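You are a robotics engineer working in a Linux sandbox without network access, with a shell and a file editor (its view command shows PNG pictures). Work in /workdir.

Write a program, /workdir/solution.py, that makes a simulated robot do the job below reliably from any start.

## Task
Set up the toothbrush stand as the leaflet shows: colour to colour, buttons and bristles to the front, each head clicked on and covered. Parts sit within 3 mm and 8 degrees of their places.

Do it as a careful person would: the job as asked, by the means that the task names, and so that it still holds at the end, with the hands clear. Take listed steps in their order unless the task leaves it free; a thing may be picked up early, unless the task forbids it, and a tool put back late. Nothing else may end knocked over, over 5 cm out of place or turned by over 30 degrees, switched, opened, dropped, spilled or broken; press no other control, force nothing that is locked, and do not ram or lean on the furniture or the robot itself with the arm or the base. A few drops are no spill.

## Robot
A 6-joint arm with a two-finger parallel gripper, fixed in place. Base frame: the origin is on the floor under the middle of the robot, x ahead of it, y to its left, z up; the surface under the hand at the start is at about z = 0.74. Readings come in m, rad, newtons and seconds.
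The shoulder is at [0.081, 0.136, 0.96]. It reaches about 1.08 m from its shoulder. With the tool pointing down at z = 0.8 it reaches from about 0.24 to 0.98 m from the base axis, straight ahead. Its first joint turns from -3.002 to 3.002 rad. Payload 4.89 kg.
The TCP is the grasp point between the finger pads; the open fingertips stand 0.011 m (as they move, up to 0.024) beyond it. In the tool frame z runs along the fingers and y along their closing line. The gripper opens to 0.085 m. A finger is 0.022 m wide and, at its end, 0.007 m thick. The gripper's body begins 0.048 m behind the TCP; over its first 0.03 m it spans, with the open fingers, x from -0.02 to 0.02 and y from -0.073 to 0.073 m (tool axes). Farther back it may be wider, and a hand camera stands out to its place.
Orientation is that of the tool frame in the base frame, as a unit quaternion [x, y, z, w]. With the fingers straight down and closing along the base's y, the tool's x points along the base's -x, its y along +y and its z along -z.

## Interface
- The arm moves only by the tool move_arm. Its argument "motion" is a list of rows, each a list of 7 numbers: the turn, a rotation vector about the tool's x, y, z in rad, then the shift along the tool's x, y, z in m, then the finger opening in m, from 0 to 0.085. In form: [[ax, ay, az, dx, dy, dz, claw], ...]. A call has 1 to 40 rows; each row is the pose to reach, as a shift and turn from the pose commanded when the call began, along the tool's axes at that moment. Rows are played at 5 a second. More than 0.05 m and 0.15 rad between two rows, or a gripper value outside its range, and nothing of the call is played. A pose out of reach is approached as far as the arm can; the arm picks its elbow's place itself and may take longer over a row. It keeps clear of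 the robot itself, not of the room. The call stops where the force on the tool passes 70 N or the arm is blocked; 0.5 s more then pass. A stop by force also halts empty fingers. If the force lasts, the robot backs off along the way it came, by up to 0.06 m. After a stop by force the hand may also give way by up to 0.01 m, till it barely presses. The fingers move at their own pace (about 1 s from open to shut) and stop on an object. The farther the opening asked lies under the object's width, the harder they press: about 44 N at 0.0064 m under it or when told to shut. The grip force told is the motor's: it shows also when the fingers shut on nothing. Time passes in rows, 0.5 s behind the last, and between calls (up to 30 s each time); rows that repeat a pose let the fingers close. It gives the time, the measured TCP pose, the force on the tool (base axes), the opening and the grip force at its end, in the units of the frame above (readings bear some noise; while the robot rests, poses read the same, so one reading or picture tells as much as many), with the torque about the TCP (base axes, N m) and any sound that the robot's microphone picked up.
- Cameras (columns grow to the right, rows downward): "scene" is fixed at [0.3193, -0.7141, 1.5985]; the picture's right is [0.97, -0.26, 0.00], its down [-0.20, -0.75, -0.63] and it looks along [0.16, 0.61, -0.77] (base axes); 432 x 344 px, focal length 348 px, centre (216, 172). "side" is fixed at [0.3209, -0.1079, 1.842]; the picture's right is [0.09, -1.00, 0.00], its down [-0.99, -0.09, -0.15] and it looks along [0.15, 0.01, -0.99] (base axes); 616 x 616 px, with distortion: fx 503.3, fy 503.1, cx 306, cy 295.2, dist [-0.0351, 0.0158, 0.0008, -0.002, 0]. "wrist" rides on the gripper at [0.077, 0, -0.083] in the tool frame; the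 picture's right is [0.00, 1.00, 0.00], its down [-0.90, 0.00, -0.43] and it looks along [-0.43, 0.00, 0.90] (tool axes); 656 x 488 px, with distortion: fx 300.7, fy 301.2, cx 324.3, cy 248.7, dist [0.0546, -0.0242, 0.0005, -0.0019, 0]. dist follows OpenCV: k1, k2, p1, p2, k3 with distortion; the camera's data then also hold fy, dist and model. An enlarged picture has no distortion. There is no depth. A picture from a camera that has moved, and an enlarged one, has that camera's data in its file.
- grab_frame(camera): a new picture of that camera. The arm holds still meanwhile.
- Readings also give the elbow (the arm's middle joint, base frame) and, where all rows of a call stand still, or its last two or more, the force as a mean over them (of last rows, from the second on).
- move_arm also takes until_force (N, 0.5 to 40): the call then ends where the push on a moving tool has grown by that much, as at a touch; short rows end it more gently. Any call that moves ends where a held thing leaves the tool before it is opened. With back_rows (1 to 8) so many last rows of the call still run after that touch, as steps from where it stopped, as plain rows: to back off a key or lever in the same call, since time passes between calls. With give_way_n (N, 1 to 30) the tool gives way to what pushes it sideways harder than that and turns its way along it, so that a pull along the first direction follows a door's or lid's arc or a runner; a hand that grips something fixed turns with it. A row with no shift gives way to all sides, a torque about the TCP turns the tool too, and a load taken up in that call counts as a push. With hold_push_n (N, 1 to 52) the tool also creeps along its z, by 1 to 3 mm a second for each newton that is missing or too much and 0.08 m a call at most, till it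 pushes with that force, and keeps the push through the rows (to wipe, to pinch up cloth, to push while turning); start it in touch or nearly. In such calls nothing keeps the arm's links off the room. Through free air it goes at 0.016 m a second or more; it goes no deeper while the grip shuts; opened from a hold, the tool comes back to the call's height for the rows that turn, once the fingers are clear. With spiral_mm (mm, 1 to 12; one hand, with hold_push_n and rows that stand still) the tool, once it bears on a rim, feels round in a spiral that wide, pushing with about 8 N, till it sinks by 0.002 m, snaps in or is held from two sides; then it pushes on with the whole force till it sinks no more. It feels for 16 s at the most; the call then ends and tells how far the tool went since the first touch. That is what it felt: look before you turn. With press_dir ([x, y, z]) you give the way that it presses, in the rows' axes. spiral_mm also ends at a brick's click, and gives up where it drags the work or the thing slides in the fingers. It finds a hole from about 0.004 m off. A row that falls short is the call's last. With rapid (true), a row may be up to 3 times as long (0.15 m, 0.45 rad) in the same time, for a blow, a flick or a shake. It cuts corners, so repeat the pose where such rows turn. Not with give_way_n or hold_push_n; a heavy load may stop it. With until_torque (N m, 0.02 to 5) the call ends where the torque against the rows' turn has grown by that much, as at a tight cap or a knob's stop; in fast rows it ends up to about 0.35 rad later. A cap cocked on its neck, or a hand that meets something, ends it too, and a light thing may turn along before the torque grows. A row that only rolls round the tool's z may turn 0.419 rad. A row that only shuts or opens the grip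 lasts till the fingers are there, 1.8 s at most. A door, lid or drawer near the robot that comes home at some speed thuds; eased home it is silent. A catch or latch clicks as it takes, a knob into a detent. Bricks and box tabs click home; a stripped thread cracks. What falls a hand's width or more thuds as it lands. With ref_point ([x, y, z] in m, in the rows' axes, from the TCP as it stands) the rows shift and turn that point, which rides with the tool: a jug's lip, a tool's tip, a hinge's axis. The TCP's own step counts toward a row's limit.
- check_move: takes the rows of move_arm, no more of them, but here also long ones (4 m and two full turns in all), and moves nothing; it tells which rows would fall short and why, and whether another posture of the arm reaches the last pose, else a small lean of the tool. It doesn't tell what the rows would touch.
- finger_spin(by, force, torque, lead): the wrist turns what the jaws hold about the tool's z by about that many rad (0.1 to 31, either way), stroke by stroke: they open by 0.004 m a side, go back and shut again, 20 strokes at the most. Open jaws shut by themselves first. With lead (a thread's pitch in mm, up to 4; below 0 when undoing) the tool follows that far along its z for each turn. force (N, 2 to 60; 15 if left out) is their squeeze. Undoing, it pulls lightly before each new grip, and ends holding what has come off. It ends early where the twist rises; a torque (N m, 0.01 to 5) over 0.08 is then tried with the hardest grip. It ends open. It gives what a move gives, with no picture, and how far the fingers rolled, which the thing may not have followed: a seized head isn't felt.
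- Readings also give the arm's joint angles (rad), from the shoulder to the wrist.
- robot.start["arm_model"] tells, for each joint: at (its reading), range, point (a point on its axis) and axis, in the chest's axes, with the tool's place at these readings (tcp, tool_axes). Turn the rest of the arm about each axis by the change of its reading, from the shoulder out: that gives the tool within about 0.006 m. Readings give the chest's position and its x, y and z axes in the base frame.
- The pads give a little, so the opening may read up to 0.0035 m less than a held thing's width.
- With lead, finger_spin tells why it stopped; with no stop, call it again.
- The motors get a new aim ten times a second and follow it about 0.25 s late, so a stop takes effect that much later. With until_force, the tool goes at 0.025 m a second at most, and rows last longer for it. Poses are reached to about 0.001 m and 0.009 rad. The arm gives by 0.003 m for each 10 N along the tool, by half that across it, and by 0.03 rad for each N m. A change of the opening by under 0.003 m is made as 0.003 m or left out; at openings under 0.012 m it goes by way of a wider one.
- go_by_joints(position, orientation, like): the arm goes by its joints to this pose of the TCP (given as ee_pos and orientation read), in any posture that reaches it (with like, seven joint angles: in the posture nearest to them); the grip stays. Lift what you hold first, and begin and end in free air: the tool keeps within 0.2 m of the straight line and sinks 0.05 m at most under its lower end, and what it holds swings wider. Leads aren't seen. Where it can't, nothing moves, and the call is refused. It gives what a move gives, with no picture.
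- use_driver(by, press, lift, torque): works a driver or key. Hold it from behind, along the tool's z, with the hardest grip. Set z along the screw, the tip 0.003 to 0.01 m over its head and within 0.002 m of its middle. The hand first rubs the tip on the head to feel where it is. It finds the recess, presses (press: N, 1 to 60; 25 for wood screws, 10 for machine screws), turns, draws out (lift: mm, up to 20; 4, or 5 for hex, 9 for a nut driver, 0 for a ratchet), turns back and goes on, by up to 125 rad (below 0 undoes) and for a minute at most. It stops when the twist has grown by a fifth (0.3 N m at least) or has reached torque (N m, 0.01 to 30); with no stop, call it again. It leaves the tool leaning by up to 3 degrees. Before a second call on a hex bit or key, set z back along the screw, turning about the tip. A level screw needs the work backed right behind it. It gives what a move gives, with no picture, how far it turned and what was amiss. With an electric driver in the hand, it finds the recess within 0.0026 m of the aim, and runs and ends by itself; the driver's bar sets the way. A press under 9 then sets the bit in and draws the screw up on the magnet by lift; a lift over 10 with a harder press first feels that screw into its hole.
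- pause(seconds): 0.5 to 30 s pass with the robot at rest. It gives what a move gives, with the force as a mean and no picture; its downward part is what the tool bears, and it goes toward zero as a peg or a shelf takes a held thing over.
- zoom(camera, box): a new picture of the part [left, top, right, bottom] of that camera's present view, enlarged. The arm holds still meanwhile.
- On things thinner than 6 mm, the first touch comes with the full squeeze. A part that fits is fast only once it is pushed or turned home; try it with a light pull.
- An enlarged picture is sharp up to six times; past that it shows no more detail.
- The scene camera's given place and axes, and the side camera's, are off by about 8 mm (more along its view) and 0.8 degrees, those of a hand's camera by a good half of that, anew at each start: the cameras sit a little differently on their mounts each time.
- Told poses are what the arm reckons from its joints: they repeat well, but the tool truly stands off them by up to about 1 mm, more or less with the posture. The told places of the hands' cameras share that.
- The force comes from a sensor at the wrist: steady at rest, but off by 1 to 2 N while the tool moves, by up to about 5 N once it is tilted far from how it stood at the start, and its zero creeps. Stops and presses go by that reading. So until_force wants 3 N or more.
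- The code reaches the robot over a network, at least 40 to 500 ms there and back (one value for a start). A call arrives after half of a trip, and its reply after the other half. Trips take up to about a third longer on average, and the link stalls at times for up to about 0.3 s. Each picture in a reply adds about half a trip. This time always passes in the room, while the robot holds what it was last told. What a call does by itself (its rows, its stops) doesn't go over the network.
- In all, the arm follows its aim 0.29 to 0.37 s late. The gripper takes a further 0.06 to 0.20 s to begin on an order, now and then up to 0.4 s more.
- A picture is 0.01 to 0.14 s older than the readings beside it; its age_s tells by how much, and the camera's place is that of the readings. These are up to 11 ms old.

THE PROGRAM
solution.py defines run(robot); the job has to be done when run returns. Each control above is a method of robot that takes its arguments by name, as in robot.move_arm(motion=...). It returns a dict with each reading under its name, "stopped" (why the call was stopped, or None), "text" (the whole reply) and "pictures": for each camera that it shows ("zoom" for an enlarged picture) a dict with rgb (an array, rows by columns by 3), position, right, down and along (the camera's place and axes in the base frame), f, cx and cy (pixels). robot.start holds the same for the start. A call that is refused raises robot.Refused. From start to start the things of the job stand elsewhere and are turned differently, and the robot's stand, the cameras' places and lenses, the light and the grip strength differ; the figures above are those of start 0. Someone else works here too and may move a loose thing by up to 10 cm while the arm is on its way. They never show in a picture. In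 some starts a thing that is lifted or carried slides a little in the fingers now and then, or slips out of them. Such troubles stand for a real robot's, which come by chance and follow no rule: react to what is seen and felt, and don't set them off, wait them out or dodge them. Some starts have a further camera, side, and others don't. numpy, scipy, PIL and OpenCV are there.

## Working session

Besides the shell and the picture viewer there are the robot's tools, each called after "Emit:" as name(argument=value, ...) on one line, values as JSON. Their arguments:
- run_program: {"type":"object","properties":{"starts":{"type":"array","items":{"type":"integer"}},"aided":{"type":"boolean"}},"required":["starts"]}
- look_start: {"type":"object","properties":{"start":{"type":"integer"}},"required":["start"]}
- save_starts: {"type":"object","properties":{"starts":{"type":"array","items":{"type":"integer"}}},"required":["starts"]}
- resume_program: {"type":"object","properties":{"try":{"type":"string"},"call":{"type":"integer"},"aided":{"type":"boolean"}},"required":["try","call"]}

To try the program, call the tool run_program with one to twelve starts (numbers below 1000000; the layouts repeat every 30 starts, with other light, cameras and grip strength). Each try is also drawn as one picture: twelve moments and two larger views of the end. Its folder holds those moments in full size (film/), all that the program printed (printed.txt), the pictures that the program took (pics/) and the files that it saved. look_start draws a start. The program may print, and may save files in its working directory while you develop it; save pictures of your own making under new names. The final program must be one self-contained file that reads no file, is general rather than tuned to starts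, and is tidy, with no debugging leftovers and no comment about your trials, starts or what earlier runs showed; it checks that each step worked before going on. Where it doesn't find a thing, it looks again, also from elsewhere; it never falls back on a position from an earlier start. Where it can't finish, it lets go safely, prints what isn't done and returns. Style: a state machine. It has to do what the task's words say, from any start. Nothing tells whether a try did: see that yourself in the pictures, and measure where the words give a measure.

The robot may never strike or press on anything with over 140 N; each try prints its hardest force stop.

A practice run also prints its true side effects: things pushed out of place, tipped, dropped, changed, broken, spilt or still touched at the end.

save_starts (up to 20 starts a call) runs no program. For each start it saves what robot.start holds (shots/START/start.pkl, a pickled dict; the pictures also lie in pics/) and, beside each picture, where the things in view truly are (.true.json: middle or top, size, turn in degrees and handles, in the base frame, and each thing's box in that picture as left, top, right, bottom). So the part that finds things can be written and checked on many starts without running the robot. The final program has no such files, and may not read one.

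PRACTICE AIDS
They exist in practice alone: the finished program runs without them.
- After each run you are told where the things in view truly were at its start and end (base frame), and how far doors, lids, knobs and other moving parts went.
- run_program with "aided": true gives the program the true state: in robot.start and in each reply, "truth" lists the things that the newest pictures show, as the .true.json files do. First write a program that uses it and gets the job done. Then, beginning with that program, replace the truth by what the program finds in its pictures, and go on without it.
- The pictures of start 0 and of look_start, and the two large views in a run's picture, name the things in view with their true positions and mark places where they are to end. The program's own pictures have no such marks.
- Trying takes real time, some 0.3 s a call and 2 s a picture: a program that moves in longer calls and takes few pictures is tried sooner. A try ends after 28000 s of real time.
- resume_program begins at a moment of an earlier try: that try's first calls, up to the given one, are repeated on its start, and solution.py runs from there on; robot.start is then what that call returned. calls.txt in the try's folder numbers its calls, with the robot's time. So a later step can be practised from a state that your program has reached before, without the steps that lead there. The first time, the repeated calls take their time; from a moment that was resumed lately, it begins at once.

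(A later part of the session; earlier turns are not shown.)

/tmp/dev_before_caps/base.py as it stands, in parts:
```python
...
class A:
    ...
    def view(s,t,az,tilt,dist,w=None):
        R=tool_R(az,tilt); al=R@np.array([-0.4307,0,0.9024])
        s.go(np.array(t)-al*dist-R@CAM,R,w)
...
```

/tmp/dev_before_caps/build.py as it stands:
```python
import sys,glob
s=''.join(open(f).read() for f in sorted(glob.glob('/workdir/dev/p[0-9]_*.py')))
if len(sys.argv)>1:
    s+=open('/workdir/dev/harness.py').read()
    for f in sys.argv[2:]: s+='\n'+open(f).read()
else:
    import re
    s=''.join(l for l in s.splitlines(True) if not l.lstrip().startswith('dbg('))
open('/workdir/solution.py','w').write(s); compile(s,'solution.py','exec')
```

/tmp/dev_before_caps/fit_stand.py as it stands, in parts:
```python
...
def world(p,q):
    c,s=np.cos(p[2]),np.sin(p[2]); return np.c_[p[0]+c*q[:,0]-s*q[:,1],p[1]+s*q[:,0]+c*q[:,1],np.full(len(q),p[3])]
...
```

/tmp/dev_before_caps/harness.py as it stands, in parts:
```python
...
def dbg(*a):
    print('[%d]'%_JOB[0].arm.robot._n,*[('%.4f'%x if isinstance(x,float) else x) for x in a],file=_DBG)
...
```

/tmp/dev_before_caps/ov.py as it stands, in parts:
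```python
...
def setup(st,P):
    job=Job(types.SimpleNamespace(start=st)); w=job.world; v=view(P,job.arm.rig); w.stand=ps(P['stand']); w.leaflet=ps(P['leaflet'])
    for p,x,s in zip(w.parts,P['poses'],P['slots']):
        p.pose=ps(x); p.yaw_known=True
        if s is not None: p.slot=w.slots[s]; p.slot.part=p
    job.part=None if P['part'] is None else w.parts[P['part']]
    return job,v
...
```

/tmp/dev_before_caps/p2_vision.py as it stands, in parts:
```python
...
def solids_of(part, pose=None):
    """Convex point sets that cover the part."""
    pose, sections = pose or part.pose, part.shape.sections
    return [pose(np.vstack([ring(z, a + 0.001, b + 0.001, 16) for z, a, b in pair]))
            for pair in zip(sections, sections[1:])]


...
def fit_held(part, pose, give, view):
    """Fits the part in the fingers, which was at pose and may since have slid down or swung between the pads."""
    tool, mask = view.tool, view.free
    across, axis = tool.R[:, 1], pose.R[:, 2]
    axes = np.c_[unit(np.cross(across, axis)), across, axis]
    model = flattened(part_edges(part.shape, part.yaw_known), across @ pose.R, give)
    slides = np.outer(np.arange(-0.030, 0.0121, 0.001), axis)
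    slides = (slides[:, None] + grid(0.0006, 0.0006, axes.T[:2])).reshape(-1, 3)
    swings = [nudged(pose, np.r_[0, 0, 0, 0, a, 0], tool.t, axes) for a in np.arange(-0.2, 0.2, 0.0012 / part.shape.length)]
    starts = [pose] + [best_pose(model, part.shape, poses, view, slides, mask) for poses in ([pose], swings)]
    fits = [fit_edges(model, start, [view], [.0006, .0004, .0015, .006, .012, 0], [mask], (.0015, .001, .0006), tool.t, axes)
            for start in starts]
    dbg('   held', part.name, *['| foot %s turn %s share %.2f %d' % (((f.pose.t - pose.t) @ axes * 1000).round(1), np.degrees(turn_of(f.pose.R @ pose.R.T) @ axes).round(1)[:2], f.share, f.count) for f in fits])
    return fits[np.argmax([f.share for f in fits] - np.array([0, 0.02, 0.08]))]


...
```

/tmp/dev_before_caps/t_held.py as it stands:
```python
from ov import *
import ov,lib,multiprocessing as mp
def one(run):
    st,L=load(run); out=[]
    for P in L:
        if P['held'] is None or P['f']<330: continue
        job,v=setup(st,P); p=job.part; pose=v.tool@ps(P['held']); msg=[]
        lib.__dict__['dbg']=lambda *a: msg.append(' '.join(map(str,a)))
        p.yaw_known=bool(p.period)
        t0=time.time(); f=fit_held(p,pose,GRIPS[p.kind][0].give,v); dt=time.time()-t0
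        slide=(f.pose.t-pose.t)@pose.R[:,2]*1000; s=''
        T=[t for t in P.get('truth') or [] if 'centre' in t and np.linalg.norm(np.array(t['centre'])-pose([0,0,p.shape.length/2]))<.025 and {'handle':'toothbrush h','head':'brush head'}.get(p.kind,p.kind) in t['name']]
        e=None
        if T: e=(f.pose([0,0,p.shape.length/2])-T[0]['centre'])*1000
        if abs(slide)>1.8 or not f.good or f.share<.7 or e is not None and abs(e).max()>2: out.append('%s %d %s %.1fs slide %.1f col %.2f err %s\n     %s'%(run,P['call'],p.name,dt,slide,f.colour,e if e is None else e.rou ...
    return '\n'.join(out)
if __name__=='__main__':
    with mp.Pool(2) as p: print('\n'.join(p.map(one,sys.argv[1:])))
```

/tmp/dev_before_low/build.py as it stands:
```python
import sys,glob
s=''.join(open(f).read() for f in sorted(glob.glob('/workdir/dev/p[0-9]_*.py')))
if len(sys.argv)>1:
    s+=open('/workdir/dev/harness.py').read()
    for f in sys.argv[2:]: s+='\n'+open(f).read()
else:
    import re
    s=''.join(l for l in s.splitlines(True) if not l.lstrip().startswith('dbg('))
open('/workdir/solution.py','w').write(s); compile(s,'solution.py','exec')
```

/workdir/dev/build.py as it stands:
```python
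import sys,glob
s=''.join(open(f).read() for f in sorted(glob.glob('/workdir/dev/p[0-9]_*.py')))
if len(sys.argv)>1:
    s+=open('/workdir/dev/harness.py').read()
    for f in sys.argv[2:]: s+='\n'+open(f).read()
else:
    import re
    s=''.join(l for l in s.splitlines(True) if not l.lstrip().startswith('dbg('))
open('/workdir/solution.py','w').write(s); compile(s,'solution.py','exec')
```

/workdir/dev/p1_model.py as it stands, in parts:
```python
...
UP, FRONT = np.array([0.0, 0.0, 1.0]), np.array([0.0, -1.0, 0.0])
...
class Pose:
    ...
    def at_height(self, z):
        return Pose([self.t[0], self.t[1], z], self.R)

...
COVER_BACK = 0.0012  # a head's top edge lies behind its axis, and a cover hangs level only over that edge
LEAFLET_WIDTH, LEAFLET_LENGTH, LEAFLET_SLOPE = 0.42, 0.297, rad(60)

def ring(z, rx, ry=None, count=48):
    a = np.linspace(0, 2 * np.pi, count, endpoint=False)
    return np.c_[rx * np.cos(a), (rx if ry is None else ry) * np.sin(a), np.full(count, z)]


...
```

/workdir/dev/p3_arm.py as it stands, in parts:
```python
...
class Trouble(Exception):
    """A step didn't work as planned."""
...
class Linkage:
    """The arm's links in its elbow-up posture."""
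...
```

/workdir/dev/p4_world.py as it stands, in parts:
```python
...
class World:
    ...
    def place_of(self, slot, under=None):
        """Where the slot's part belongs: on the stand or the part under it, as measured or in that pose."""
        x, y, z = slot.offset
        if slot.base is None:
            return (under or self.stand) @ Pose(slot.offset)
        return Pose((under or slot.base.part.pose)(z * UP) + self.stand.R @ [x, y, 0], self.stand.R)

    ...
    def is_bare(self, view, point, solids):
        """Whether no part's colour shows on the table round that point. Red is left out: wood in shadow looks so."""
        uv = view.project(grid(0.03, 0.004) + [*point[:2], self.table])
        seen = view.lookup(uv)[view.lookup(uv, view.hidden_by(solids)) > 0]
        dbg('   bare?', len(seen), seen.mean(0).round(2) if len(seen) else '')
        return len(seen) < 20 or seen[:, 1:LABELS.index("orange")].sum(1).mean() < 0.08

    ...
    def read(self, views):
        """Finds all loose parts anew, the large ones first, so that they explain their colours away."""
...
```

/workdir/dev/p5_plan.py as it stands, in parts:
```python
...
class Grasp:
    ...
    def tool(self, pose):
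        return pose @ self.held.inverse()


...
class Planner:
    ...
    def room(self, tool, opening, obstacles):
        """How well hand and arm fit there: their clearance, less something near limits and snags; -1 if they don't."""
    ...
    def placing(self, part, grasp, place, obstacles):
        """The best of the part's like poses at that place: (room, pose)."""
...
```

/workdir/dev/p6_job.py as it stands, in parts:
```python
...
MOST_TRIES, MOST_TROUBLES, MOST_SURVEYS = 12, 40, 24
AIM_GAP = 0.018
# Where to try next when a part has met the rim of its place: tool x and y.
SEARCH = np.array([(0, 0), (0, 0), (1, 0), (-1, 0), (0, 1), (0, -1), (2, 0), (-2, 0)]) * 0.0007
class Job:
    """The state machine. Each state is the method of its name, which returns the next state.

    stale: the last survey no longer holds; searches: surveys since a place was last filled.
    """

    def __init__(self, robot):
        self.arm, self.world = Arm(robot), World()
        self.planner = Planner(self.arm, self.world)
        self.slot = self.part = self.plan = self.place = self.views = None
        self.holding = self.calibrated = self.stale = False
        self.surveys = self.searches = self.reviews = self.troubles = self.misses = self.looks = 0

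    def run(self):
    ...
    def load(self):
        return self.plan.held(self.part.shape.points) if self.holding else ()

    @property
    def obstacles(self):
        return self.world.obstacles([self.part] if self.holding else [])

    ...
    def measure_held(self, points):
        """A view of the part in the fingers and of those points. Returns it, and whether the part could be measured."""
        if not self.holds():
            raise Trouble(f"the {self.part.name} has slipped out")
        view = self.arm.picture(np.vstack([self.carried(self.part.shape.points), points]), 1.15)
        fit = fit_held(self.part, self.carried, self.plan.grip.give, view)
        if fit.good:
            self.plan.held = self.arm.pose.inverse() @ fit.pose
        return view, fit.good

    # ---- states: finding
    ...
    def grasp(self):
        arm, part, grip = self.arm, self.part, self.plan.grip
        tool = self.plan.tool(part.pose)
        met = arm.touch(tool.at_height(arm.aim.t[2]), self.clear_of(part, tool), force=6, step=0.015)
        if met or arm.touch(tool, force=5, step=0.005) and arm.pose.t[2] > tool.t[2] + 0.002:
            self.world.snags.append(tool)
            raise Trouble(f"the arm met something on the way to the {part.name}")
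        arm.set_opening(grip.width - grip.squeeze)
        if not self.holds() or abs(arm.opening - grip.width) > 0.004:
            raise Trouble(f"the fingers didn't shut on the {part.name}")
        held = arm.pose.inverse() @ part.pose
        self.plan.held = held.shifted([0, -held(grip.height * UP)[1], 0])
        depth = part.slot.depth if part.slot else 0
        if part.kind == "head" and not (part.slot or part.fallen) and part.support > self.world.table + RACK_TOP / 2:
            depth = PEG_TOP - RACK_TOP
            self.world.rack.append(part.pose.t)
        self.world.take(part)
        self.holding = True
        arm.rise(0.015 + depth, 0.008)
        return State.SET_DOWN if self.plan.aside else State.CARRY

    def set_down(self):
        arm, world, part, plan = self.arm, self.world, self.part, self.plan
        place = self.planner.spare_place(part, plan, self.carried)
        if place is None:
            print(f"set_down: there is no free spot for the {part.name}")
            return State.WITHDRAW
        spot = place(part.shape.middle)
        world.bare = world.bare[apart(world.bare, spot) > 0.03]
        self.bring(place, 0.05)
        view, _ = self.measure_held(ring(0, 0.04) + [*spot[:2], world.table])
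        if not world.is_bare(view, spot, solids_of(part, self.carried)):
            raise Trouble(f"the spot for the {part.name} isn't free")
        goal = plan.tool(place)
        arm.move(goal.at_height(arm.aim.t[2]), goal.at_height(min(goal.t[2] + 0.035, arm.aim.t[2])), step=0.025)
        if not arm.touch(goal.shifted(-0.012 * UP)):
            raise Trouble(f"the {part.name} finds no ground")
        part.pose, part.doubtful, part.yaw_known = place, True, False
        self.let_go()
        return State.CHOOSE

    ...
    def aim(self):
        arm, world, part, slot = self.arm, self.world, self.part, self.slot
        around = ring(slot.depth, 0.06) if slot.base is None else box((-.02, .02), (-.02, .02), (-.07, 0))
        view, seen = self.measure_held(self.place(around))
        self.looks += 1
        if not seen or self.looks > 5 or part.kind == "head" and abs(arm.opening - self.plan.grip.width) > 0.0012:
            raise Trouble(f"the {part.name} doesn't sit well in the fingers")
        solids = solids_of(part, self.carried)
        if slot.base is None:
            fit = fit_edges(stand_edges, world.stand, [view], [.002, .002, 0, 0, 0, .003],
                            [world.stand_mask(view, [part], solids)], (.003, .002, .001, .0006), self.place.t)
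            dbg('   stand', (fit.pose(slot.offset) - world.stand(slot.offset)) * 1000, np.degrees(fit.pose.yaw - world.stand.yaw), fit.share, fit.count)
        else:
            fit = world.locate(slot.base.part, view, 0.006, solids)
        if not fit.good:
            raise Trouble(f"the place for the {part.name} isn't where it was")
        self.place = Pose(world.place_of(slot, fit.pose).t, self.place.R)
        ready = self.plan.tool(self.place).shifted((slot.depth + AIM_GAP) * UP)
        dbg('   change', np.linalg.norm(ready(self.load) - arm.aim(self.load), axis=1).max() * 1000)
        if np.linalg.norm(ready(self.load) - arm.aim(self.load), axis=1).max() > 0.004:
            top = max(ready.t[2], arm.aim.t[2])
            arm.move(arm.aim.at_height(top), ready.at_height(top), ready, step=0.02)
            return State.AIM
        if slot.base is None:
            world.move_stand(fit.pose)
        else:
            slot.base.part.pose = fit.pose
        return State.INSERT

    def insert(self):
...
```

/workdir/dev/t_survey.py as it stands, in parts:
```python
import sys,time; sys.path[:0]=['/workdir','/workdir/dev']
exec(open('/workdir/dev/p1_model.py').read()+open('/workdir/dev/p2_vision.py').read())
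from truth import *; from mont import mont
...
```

```bash
cd /workdir/dev && cat > /tmp/ed.py <<'E'
def sub(f,a,b,n=1):
    f='/workdir/dev/'+f
    s=open(f).read(); assert s.count(a)==n,(f,a,s.count(a)); open(f,'w').write(s.replace(a,b))
E
python3 - <<'E'
import sys; sys.path.insert(0,'/tmp')
from ed import sub
sub('p2_vision.py','''    slides = np.outer(np.arange(-0.030, 0.0121, 0.001), axis)
''','''    slides = np.outer(np.arange(-MOST_SLIDE, 0.0121, 0.001), axis)
''')
sub('p2_vision.py','np.arange(-0.2, 0.2, 0.0012 / part.shape.length)','np.arange(-0.4, 0.4, 0.0012 / part.shape.length)')
sub('p1_model.py','''LEAFLET_WIDTH, LEAFLET_LENGTH''','''MOST_SLIDE = 0.04    # a part that slides farther than this in the fingers falls out of them
LEAFLET_WIDTH, LEAFLET_LENGTH''')
sub('p6_job.py','''    stale: the last survey no longer holds; searches: surveys since a place was last filled.
''','''    stale: the last survey no longer holds; searches: surveys since a place was last filled;
    droop: how much lower than last measured the part in the fingers may hang.
''')
sub('p6_job.py','''        self.surveys = self.searches = self.reviews = self.troubles = self.misses = self.looks = 0
''','''        self.surveys = self.searches = self.reviews = self.troubles = self.misses = self.looks = self.droop = 0
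''')
sub('p6_job.py','''        return self.plan.held(self.part.shape.points) if self.holding else ()
''','''        """Points of the part in the fingers, in the tool's frame."""
        if not self.holding:
            return ()
        points = self.part.shape.points
        return self.plan.held(np.vstack([points, points - self.droop * UP]) if self.droop else points)
''')
sub('p6_job.py','''        """A view of the part in the fingers and of those points. Returns it, and whether the part could be measured."""''','''        """Measures the part in the fingers, in a view that also shows those points. Returns the view."""''')
sub('p6_job.py','''        return view, fit.good
''','''        self.droop = 0 if fit.good else MOST_SLIDE
        return view
''')
sub('p6_job.py','''        self.holding = True
''','''        self.holding, self.droop = True, 0
''')
sub('p6_job.py','''        view, _ = self.measure_held(ring(0, 0.04) + [*spot[:2], world.table])
        if not world.is_bare(view, spot, solids_of(part, self.carried)):''','''        view = self.measure_held(ring(0, 0.04) + [*spot[:2], world.table])
        if not (self.droop or world.is_bare(view, spot, solids_of(part, self.carried))):''')
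sub('p6_job.py','''goal.at_height(min(goal.t[2] + 0.035, arm.aim.t[2])), step=0.025)''','''goal.at_height(min(goal.t[2] + 0.03 + self.droop, arm.aim.t[2])), step=0.025)''')
sub('p6_job.py','''        view, seen = self.measure_held(self.place(around))''','''        view = self.measure_held(self.place(around))''')
sub('p6_job.py','''        if not seen or self.looks > 5''','''        if self.droop or self.looks > 5''')
sub('p6_job.py','''            top = max(ready.t[2], arm.aim.t[2])
''','''            if self.planner.room(self.plan.tool(self.place), self.plan.grip.opening, self.obstacles) == -1:
                raise Trouble(f"there is no room to put the {part.name} in as it is held")
            top = max(ready.t[2], arm.aim.t[2])
''')
E
time python3 t_held.py 026_start65 025_start43 026_start61 026_start64 2>&1 | cut -c1-200 | head -90
```

```text
026_start65 105 floss 0.8s slide -4.0 col 1.00 err [ 0.1 -0.5 -0. ]
     floss | foot [-1.1  0.   0.2] turn [0.  0.6] share 0.23 33 | foot [-0.9 -0.  -4. ] turn [-0.2  0.9] share 0.92 137 | foot [-0.9 -0.  -4. ] turn [-0.2  1. ] share 0.92 138
026_start65 178 green handle 2.1s slide -33.9 col 1.00 err None
     foot [ 0.2 -0.2  0. ] turn [-0.  -0.1] share 0.12 16 | foot [  1.5  -0.2 -33.9] turn [ 0.2 -0.4] share 0.24 33 | foot [ 21.3  -0.1 -24.5] turn [  0.3 -11. ] share 0.28 31
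026_start65 180 green handle 2.0s slide -34.3 col 1.00 err None
     n handle | foot [0. 0. 0.] turn [0. 0.] share 0.00 0 | foot [  0.9  -1.  -34.3] turn [-0.2 -0.1] share 0.21 28 | foot [ 21.2  -0.5 -24.8] turn [  0.2 -11. ] share 0.26 29
026_start65 182 green handle 2.0s slide -26.0 col 1.00 err None
     n handle | foot [0. 0. 0.] turn [0. 0.] share 0.00 0 | foot [  1.6  -0.2 -35.3] turn [-0.2 -0.4] share 0.18 24 | foot [ 21.7  -0.6 -26. ] turn [  0.1 -10.9] share 0.30 33
026_start65 184 green handle 2.1s slide -26.8 col 1.00 err None
     | foot [-0.2  0.2  0. ] turn [0.  0.1] share 0.09 11 | foot [  0.9  -1.  -34.1] turn [-0.1 -0.2] share 0.21 28 | foot [ 21.8  -0.6 -26.8] turn [  0.1 -10.8] share 0.29 33
026_start65 186 green handle 2.2s slide -26.6 col 1.00 err None
     n handle | foot [0. 0. 0.] turn [0. 0.] share 0.00 0 | foot [  1.2  -1.  -34.2] turn [-0.1 -0.2] share 0.19 26 | foot [ 21.9  -0.7 -26.6] turn [  0.  -10.8] share 0.29 32
026_start65 188 green handle 2.2s slide -26.7 col 1.00 err None
     n handle | foot [0. 0. 0.] turn [0. 0.] share 0.00 0 | foot [  1.2  -1.  -34.5] turn [-0.2 -0.2] share 0.22 30 | foot [ 22.1  -0.8 -26.7] turn [ -0.  -10.9] share 0.31 35
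026_start65 190 green handle 2.2s slide -34.7 col 1.00 err None
     n handle | foot [0. 0. 0.] turn [0. 0.] share 0.00 0 | foot [  1.7  -1.2 -34.7] turn [-0.3 -0.4] share 0.22 30 | foot [ 22.   -0.8 -26.8] turn [  0.  -10.8] share 0.27 30
026_start65 192 green handle 2.1s slide -26.8 col 1.00 err None
     dle | foot [0.1 0.1 0.5] turn [ 0. -0.] share 0.06 7 | foot [  0.7  -1.2 -33.6] turn [-0.3 -0.3] share 0.23 31 | foot [ 22.1  -0.7 -26.8] turn [  0.  -10.9] share 0.30 33
026_start65 194 green handle 2.1s slide -26.6 col 1.00 err None
     n handle | foot [0. 0. 0.] turn [0. 0.] share 0.00 0 | foot [  0.9  -0.9 -34.3] turn [-0.1 -0.1] share 0.20 27 | foot [ 22.1  -0.8 -26.6] turn [ -0.  -10.9] share 0.29 32
026_start65 196 green handle 1.9s slide -26.7 col 1.00 err None
     n handle | foot [0. 0. 0.] turn [0. 0.] share 0.00 0 | foot [  1.   -0.7 -34. ] turn [ 0.  -0.2] share 0.19 26 | foot [ 21.9  -0.6 -26.7] turn [  0.1 -10.8] share 0.30 34
026_start65 198 green handle 2.0s slide -26.9 col 1.00 err None
     een handle | foot [0. 0. 0.] turn [0. 0.] share 0.00 0 | foot [  0.1  -0.4 -33.9] turn [0.1 0.1] share 0.21 28 | foot [ 22.   -0.7 -26.9] turn [ -0.  -10.8] share 0.30 33
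026_start65 200 green handle 2.0s slide -34.4 col 1.00 err None
      | foot [-0.1  0.5  0.3] turn [0.1 0.1] share 0.06 7 | foot [  1.2  -0.9 -34.4] turn [-0.1 -0.3] share 0.21 29 | foot [ 22.1  -0.8 -26.9] turn [  0.  -10.9] share 0.27 30
026_start65 202 green handle 2.0s slide -26.8 col 1.00 err None
     foot [-0.4 -0.1 -0.3] turn [-0.1  0.1] share 0.08 10 | foot [  1.2  -1.  -34.2] turn [-0.1 -0.3] share 0.25 33 | foot [ 22.   -0.6 -26.8] turn [  0.1 -10.8] share 0.32 35
026_start65 204 green handle 2.1s slide -26.9 col 1.00 err None
     n handle | foot [0. 0. 0.] turn [0. 0.] share 0.00 0 | foot [  0.3  -0.6 -32.9] turn [ 0.  -0.2] share 0.20 27 | foot [ 22.1  -0.7 -26.9] turn [  0.  -10.8] share 0.28 31
026_start65 206 green handle 2.2s slide -25.4 col 1.00 err None
     n handle | foot [0. 0. 0.] turn [0. 0.] share 0.00 0 | foot [  0.2  -0.6 -33.1] turn [ 0.1 -0.2] share 0.24 32 | foot [ 21.7  -0.7 -25.4] turn [  0.1 -11. ] share 0.32 34
026_start65 208 green handle 2.1s slide -26.5 col 1.00 err None
     | foot [ 0.2 -0.3 -0.6] turn [-0.2  0. ] share 0.10 13 | foot [ -1.1  -0.4 -32. ] turn [0.1 0.1] share 0.20 26 | foot [ 22.   -0.7 -26.5] turn [  0.  -10.9] share 0.31 34
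026_start65 210 green handle 2.1s slide -24.8 col 1.00 err None
     n handle | foot [0. 0. 0.] turn [0. 0.] share 0.00 0 | foot [  0.8  -0.7 -34.2] turn [ 0.  -0.1] share 0.15 20 | foot [ 21.5  -0.6 -24.8] turn [  0.1 -11.1] share 0.27 29
026_start65 212 green handle 2.1s slide -24.2 col 1.00 err None
     een handle | foot [0. 0. 0.] turn [0. 0.] share 0.00 0 | foot [  0.5  -0.7 -34. ] turn [-0. -0.] share 0.18 24 | foot [ 21.5  -0.7 -24.2] turn [  0.1 -11.2] share 0.31 33
026_start65 214 green handle 2.0s slide -33.0 col 1.00 err None
     n handle | foot [0. 0. 0.] turn [0. 0.] share 0.00 0 | foot [  0.1  -0.6 -33. ] turn [ 0.  -0.1] share 0.21 28 | foot [ 22.   -0.6 -26.8] turn [  0.1 -10.9] share 0.26 29
026_start65 216 green handle 2.0s slide -24.5 col 1.00 err None
     een handle | foot [0. 0. 0.] turn [0. 0.] share 0.00 0 | foot [ -0.9  -0.3 -32.2] turn [0.2 0.1] share 0.17 23 | foot [ 21.4  -0.6 -24.5] turn [  0.1 -11.1] share 0.31 33
026_start65 218 green handle 1.9s slide -33.9 col 1.00 err None
     n handle | foot [0. 0. 0.] turn [0. 0.] share 0.00 0 | foot [  0.5  -0.8 -33.9] turn [-0.  -0.1] share 0.21 28 | foot [ 22.   -0.6 -26.7] turn [  0.1 -10.8] share 0.25 28
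026_start65 220 green handle 1.9s slide -24.4 col 1.00 err None
     n handle | foot [0. 0. 0.] turn [0. 0.] share 0.00 0 | foot [  0.8  -0.7 -34.1] turn [-0.  -0.1] share 0.18 24 | foot [ 21.5  -0.7 -24.4] turn [  0.1 -11.2] share 0.25 27
026_start65 222 green handle 1.9s slide -27.0 col 1.00 err None
      | foot [-0.2  0.2  0.9] turn [0.1 0.1] share 0.05 6 | foot [  0.8  -0.8 -34.1] turn [-0.1 -0.1] share 0.20 27 | foot [ 22.3  -0.7 -27. ] turn [  0.1 -10.9] share 0.30 33
026_start65 224 green handle 1.9s slide -26.7 col 1.00 err None
     n handle | foot [0. 0. 0.] turn [0. 0.] share 0.00 0 | foot [  1.1  -0.9 -34.6] turn [-0.2 -0.2] share 0.22 30 | foot [ 22.1  -0.7 -26.7] turn [  0.  -10.9] share 0.29 32
026_start65 226 green handle 1.9s slide -26.8 col 1.00 err None
     foot [ 0.9 -0.3 -0.5] turn [-0.2 -0.3] share 0.11 14 | foot [  0.5  -0.6 -33.8] turn [ 0.  -0.1] share 0.19 25 | foot [ 22.3  -0.8 -26.8] turn [  0.  -10.9] share 0.31 34
026_start65 228 green handle 2.0s slide -25.8 col 1.00 err None
     | foot [-0.2  0.  -0.3] turn [0.1 0.1] share 0.09 11 | foot [  0.3  -0.6 -33.2] turn [ 0.  -0.2] share 0.20 27 | foot [ 21.9  -0.6 -25.8] turn [  0.  -11.1] share 0.27 30
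026_start65 230 green handle 1.9s slide -26.8 col 1.00 err None
     n handle | foot [0. 0. 0.] turn [0. 0.] share 0.00 0 | foot [  1.3  -1.  -34.6] turn [-0.3 -0.3] share 0.21 29 | foot [ 22.1  -0.5 -26.8] turn [  0.1 -10.9] share 0.29 32
026_start65 232 green handle 1.9s slide -27.1 col 1.00 err None
     n handle | foot [0. 0. 0.] turn [0. 0.] share 0.00 0 | foot [  0.7  -0.5 -34.4] turn [-0.  -0.1] share 0.20 27 | foot [ 22.2  -0.6 -27.1] turn [ -0.1 -10.9] share 0.30 33
026_start65 234 green handle 2.0s slide -27.0 col 1.00 err None
     n handle | foot [0. 0. 0.] turn [0. 0.] share 0.00 0 | foot [  0.6  -0.7 -34. ] turn [-0.1 -0.1] share 0.20 27 | foot [ 22.1  -0.5 -27. ] turn [  0.  -10.9] share 0.27 30
026_start65 236 green handle 2.0s slide -25.6 col 1.00 err None
      | foot [ 0.  -0.1 -0.8] turn [0.1 0. ] share 0.06 8 | foot [  1.5  -0.9 -34.9] turn [-0.2 -0.3] share 0.20 27 | foot [ 22.   -0.7 -25.6] turn [  0.1 -11.1] share 0.29 31
025_start43 222 red head 0.8s slide -2.7 col 1.00 err None
      head | foot [0.6 0.  0.4] turn [-0.  -0.3] share 0.32 20 | foot [-0.9  0.4 -2.7] turn [-0.   0.2] share 0.35 27 | foot [-24.7   0.  -22.4] turn [-0.  22.5] share 0.34 32
026_start61 110 red handle 2.3s slide -0.3 col 1.00 err [-0.4  1.  -1.1]
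     le | foot [ 0.3 -0.2 -0.3] turn [-0.3  0. ] share 0.70 102 | foot [ 0.3 -0.2 -0.3] turn [-0.3  0. ] share 0.70 102 | foot [ 0.4 -0.2 -0.4] turn [-0.3  0. ] share 0.71 103
026_start61 146 green handle 2.0s slide 0.6 col 1.00 err [ 0.7  0.8 -0.8]
     d green handle | foot [0.2 0.2 0.6] turn [ 0.  -0.1] share 0.70 90 | foot [0.2 0.3 0.5] turn [ 0.  -0.1] share 0.65 85 | foot [0.2 0.3 0.5] turn [ 0.1 -0. ] share 0.65 85
026_start61 148 green handle 2.0s slide -0.2 col 1.00 err [ 0.7  0.5 -0.5]
     reen handle | foot [-0.2  0.1 -0. ] turn [0.  0.1] share 0.62 81 | foot [-0.2  0.1 -0.2] turn [0.  0.1] share 0.65 85 | foot [-0.2  0.1 -0.2] turn [0.1 0.1] share 0.65 85
026_start61 164 blue handle 1.9s slide -0.1 col 1.00 err [0.4 0.7 0.1]
     andle | foot [ 0.1  0.1 -0.1] turn [-0.1  0.1] share 0.65 86 | foot [ 0.2  0.1 -0.3] turn [-0.1  0.1] share 0.65 86 | foot [ 0.2  0.1 -0.3] turn [-0.1  0.1] share 0.64 85
026_start61 166 blue handle 1.9s slide -0.1 col 1.00 err [-0.   1.  -1.3]
     blue handle | foot [ 0.1 -0.  -0.1] turn [-0. -0.] share 0.62 83 | foot [ 0.1  0.  -0.2] turn [ 0. -0.] share 0.59 79 | foot [ 0.1 -0.  -0.2] turn [-0. -0.] share 0.61 81
026_start64 150 green handle 1.8s slide 0.0 col 1.00 err [ 0.   0.1 -0. ]
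      handle | foot [0.2 0.1 0. ] turn [ 0.2 -0. ] share 0.67 89 | foot [ 0.2  0.  -0. ] turn [ 0.2 -0. ] share 0.66 86 | foot [-12.2  -0.6  -0.6] turn [0.  5.9] share 0.47 67
026_start64 152 green handle 1.8s slide 0.1 col 1.00 err [-0.  -0.1 -0. ]
     reen handle | foot [-0.1 -0.   0.1] turn [-0. -0.] share 0.70 92 | foot [-0.1 -0.   0.1] turn [-0. -0.] share 0.70 92 | foot [-0.1 -0.   0.1] turn [-0. -0.] share 0.71 94
real	1m56.319s
user	3m40.021s
sys	0m0.662s
```

```bash
cd /workdir/dev && python3 - <<'E'
import sys; sys.path.insert(0,'/tmp')
from ed import sub
sub('p2_vision.py','np.arange(-MOST_SLIDE, 0.0121, 0.001)','np.arange(-0.030, 0.0121, 0.001)')
sub('p2_vision.py','np.arange(-0.4, 0.4, 0.0012 / part.shape.length)','np.arange(-0.2, 0.2, 0.0012 / part.shape.length)')
sub('p1_model.py','''MOST_SLIDE = 0.04    # a part that slides farther than this in the fingers falls out of them
''','')
sub('p6_job.py','''AIM_GAP = 0.018
''','''AIM_GAP, MOST_SLIDE = 0.018, 0.04
''')
E
cat > t_plan2.py <<'E'
"""grasp feasibility at each APPROACH view of logged runs"""
from ov import *
import multiprocessing as mp
def one(run):
    st,L=load(run); out=[]; seen=set()
    for P in L:
        if 'approach' not in P['tag'] or P['f']>330: continue
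        job,v=setup(st,P); w=job.world; p=job.part
        if p.fallen or p.slot or P['part'] in seen: continue
        seen.add(P['part'])
        s=next((s for s in w.slots if s.part is None and s.kind==p.kind and p.colour in('',s.colour)),None)
        if s is None: continue
        g=job.planner.grasp(p,s)
        if g is None: out.append('%s NONE'%s.name); continue
        ob=w.obstacles([p]); r=job.planner.room(g.tool(p.pose),g.grip.opening,ob); r2=job.planner.placing(p,g,w.place_of(s),ob)[0]
        tilt=180-np.degrees(g.tool(p.pose).lean)
        if min(r,r2)<0.004 or tilt>20: out.append('%s(%.1f,%.1f,t%d)'%(s.name,r*1000,r2*1000,tilt))
    return run+' '+' '.join(out)
if __name__=='__main__':
    with mp.Pool(2) as p:
        for o in p.imap(one,sys.argv[1:]): print(o)
E
time python3 t_plan2.py $(cd ../runs; ls -d 023* 025* 026*) 2>&1 | cut -c1-400
```

```text
multiprocessing.pool.RemoteTraceback: 
"""
Traceback (most recent call last):
  File "/workdir/dev/t_plan2.py", line 13, in one
    g=job.planner.grasp(p,s)
  File "all", line 1674, in grasp
  File "all", line 1227, in place_of
AttributeError: 'NoneType' object has no attribute 'pose'
"""

The above exception was the direct cause of the following exception:

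Traceback (most recent call last):
  File "/workdir/dev/t_plan2.py", line 21, in <module>
    for o in p.imap(one,sys.argv[1:]): print(o)
             ~~~~~~^^^^^^^^^^^^^^^^^^
AttributeError: 'NoneType' object has no attribute 'pose'
real	0m8.892s
user	0m16.818s
sys	0m0.247s
```

```bash
cd /workdir/dev && sed -i "s/if s is None: continue/if s is None or s.base and not s.base.part: continue/" t_plan2.py && time python3 t_plan2.py $(cd ../runs; ls -d 023* 025* 026*) 2>&1 | cut -c1-400
```

```text
023_start33 
023_start37 
023_start39 
023_start40 
023_start43 
023_start44 
023_start45 
023_start47 
025_start32 tube(1.7,12.0,t0)
025_start33 
025_start37 
025_start43 
025_start45 
025_start47 
025_start48 
025_start49 
026_start43 
026_start60 
026_start61 
026_start62 tube(1.6,12.0,t0)
026_start63 
026_start64 
026_start65 
026_start67 
real	1m55.050s
user	3m38.157s
sys	0m0.918s
```

```bash
cd /workdir && cat >> dev/harness.py <<'E'
_play=Arm.play
def _pl(self,*a,**k):
    out=_play(self,*a,**k)
    for l in self.reply['text'].splitlines():
        if any(w in l for w in ('leant','struck','bump','thud','crack')): dbg('!! TEXT',l)
    return out
Arm.play=_pl
E
python3 dev/build.py debug
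```

```text
(no output)
```

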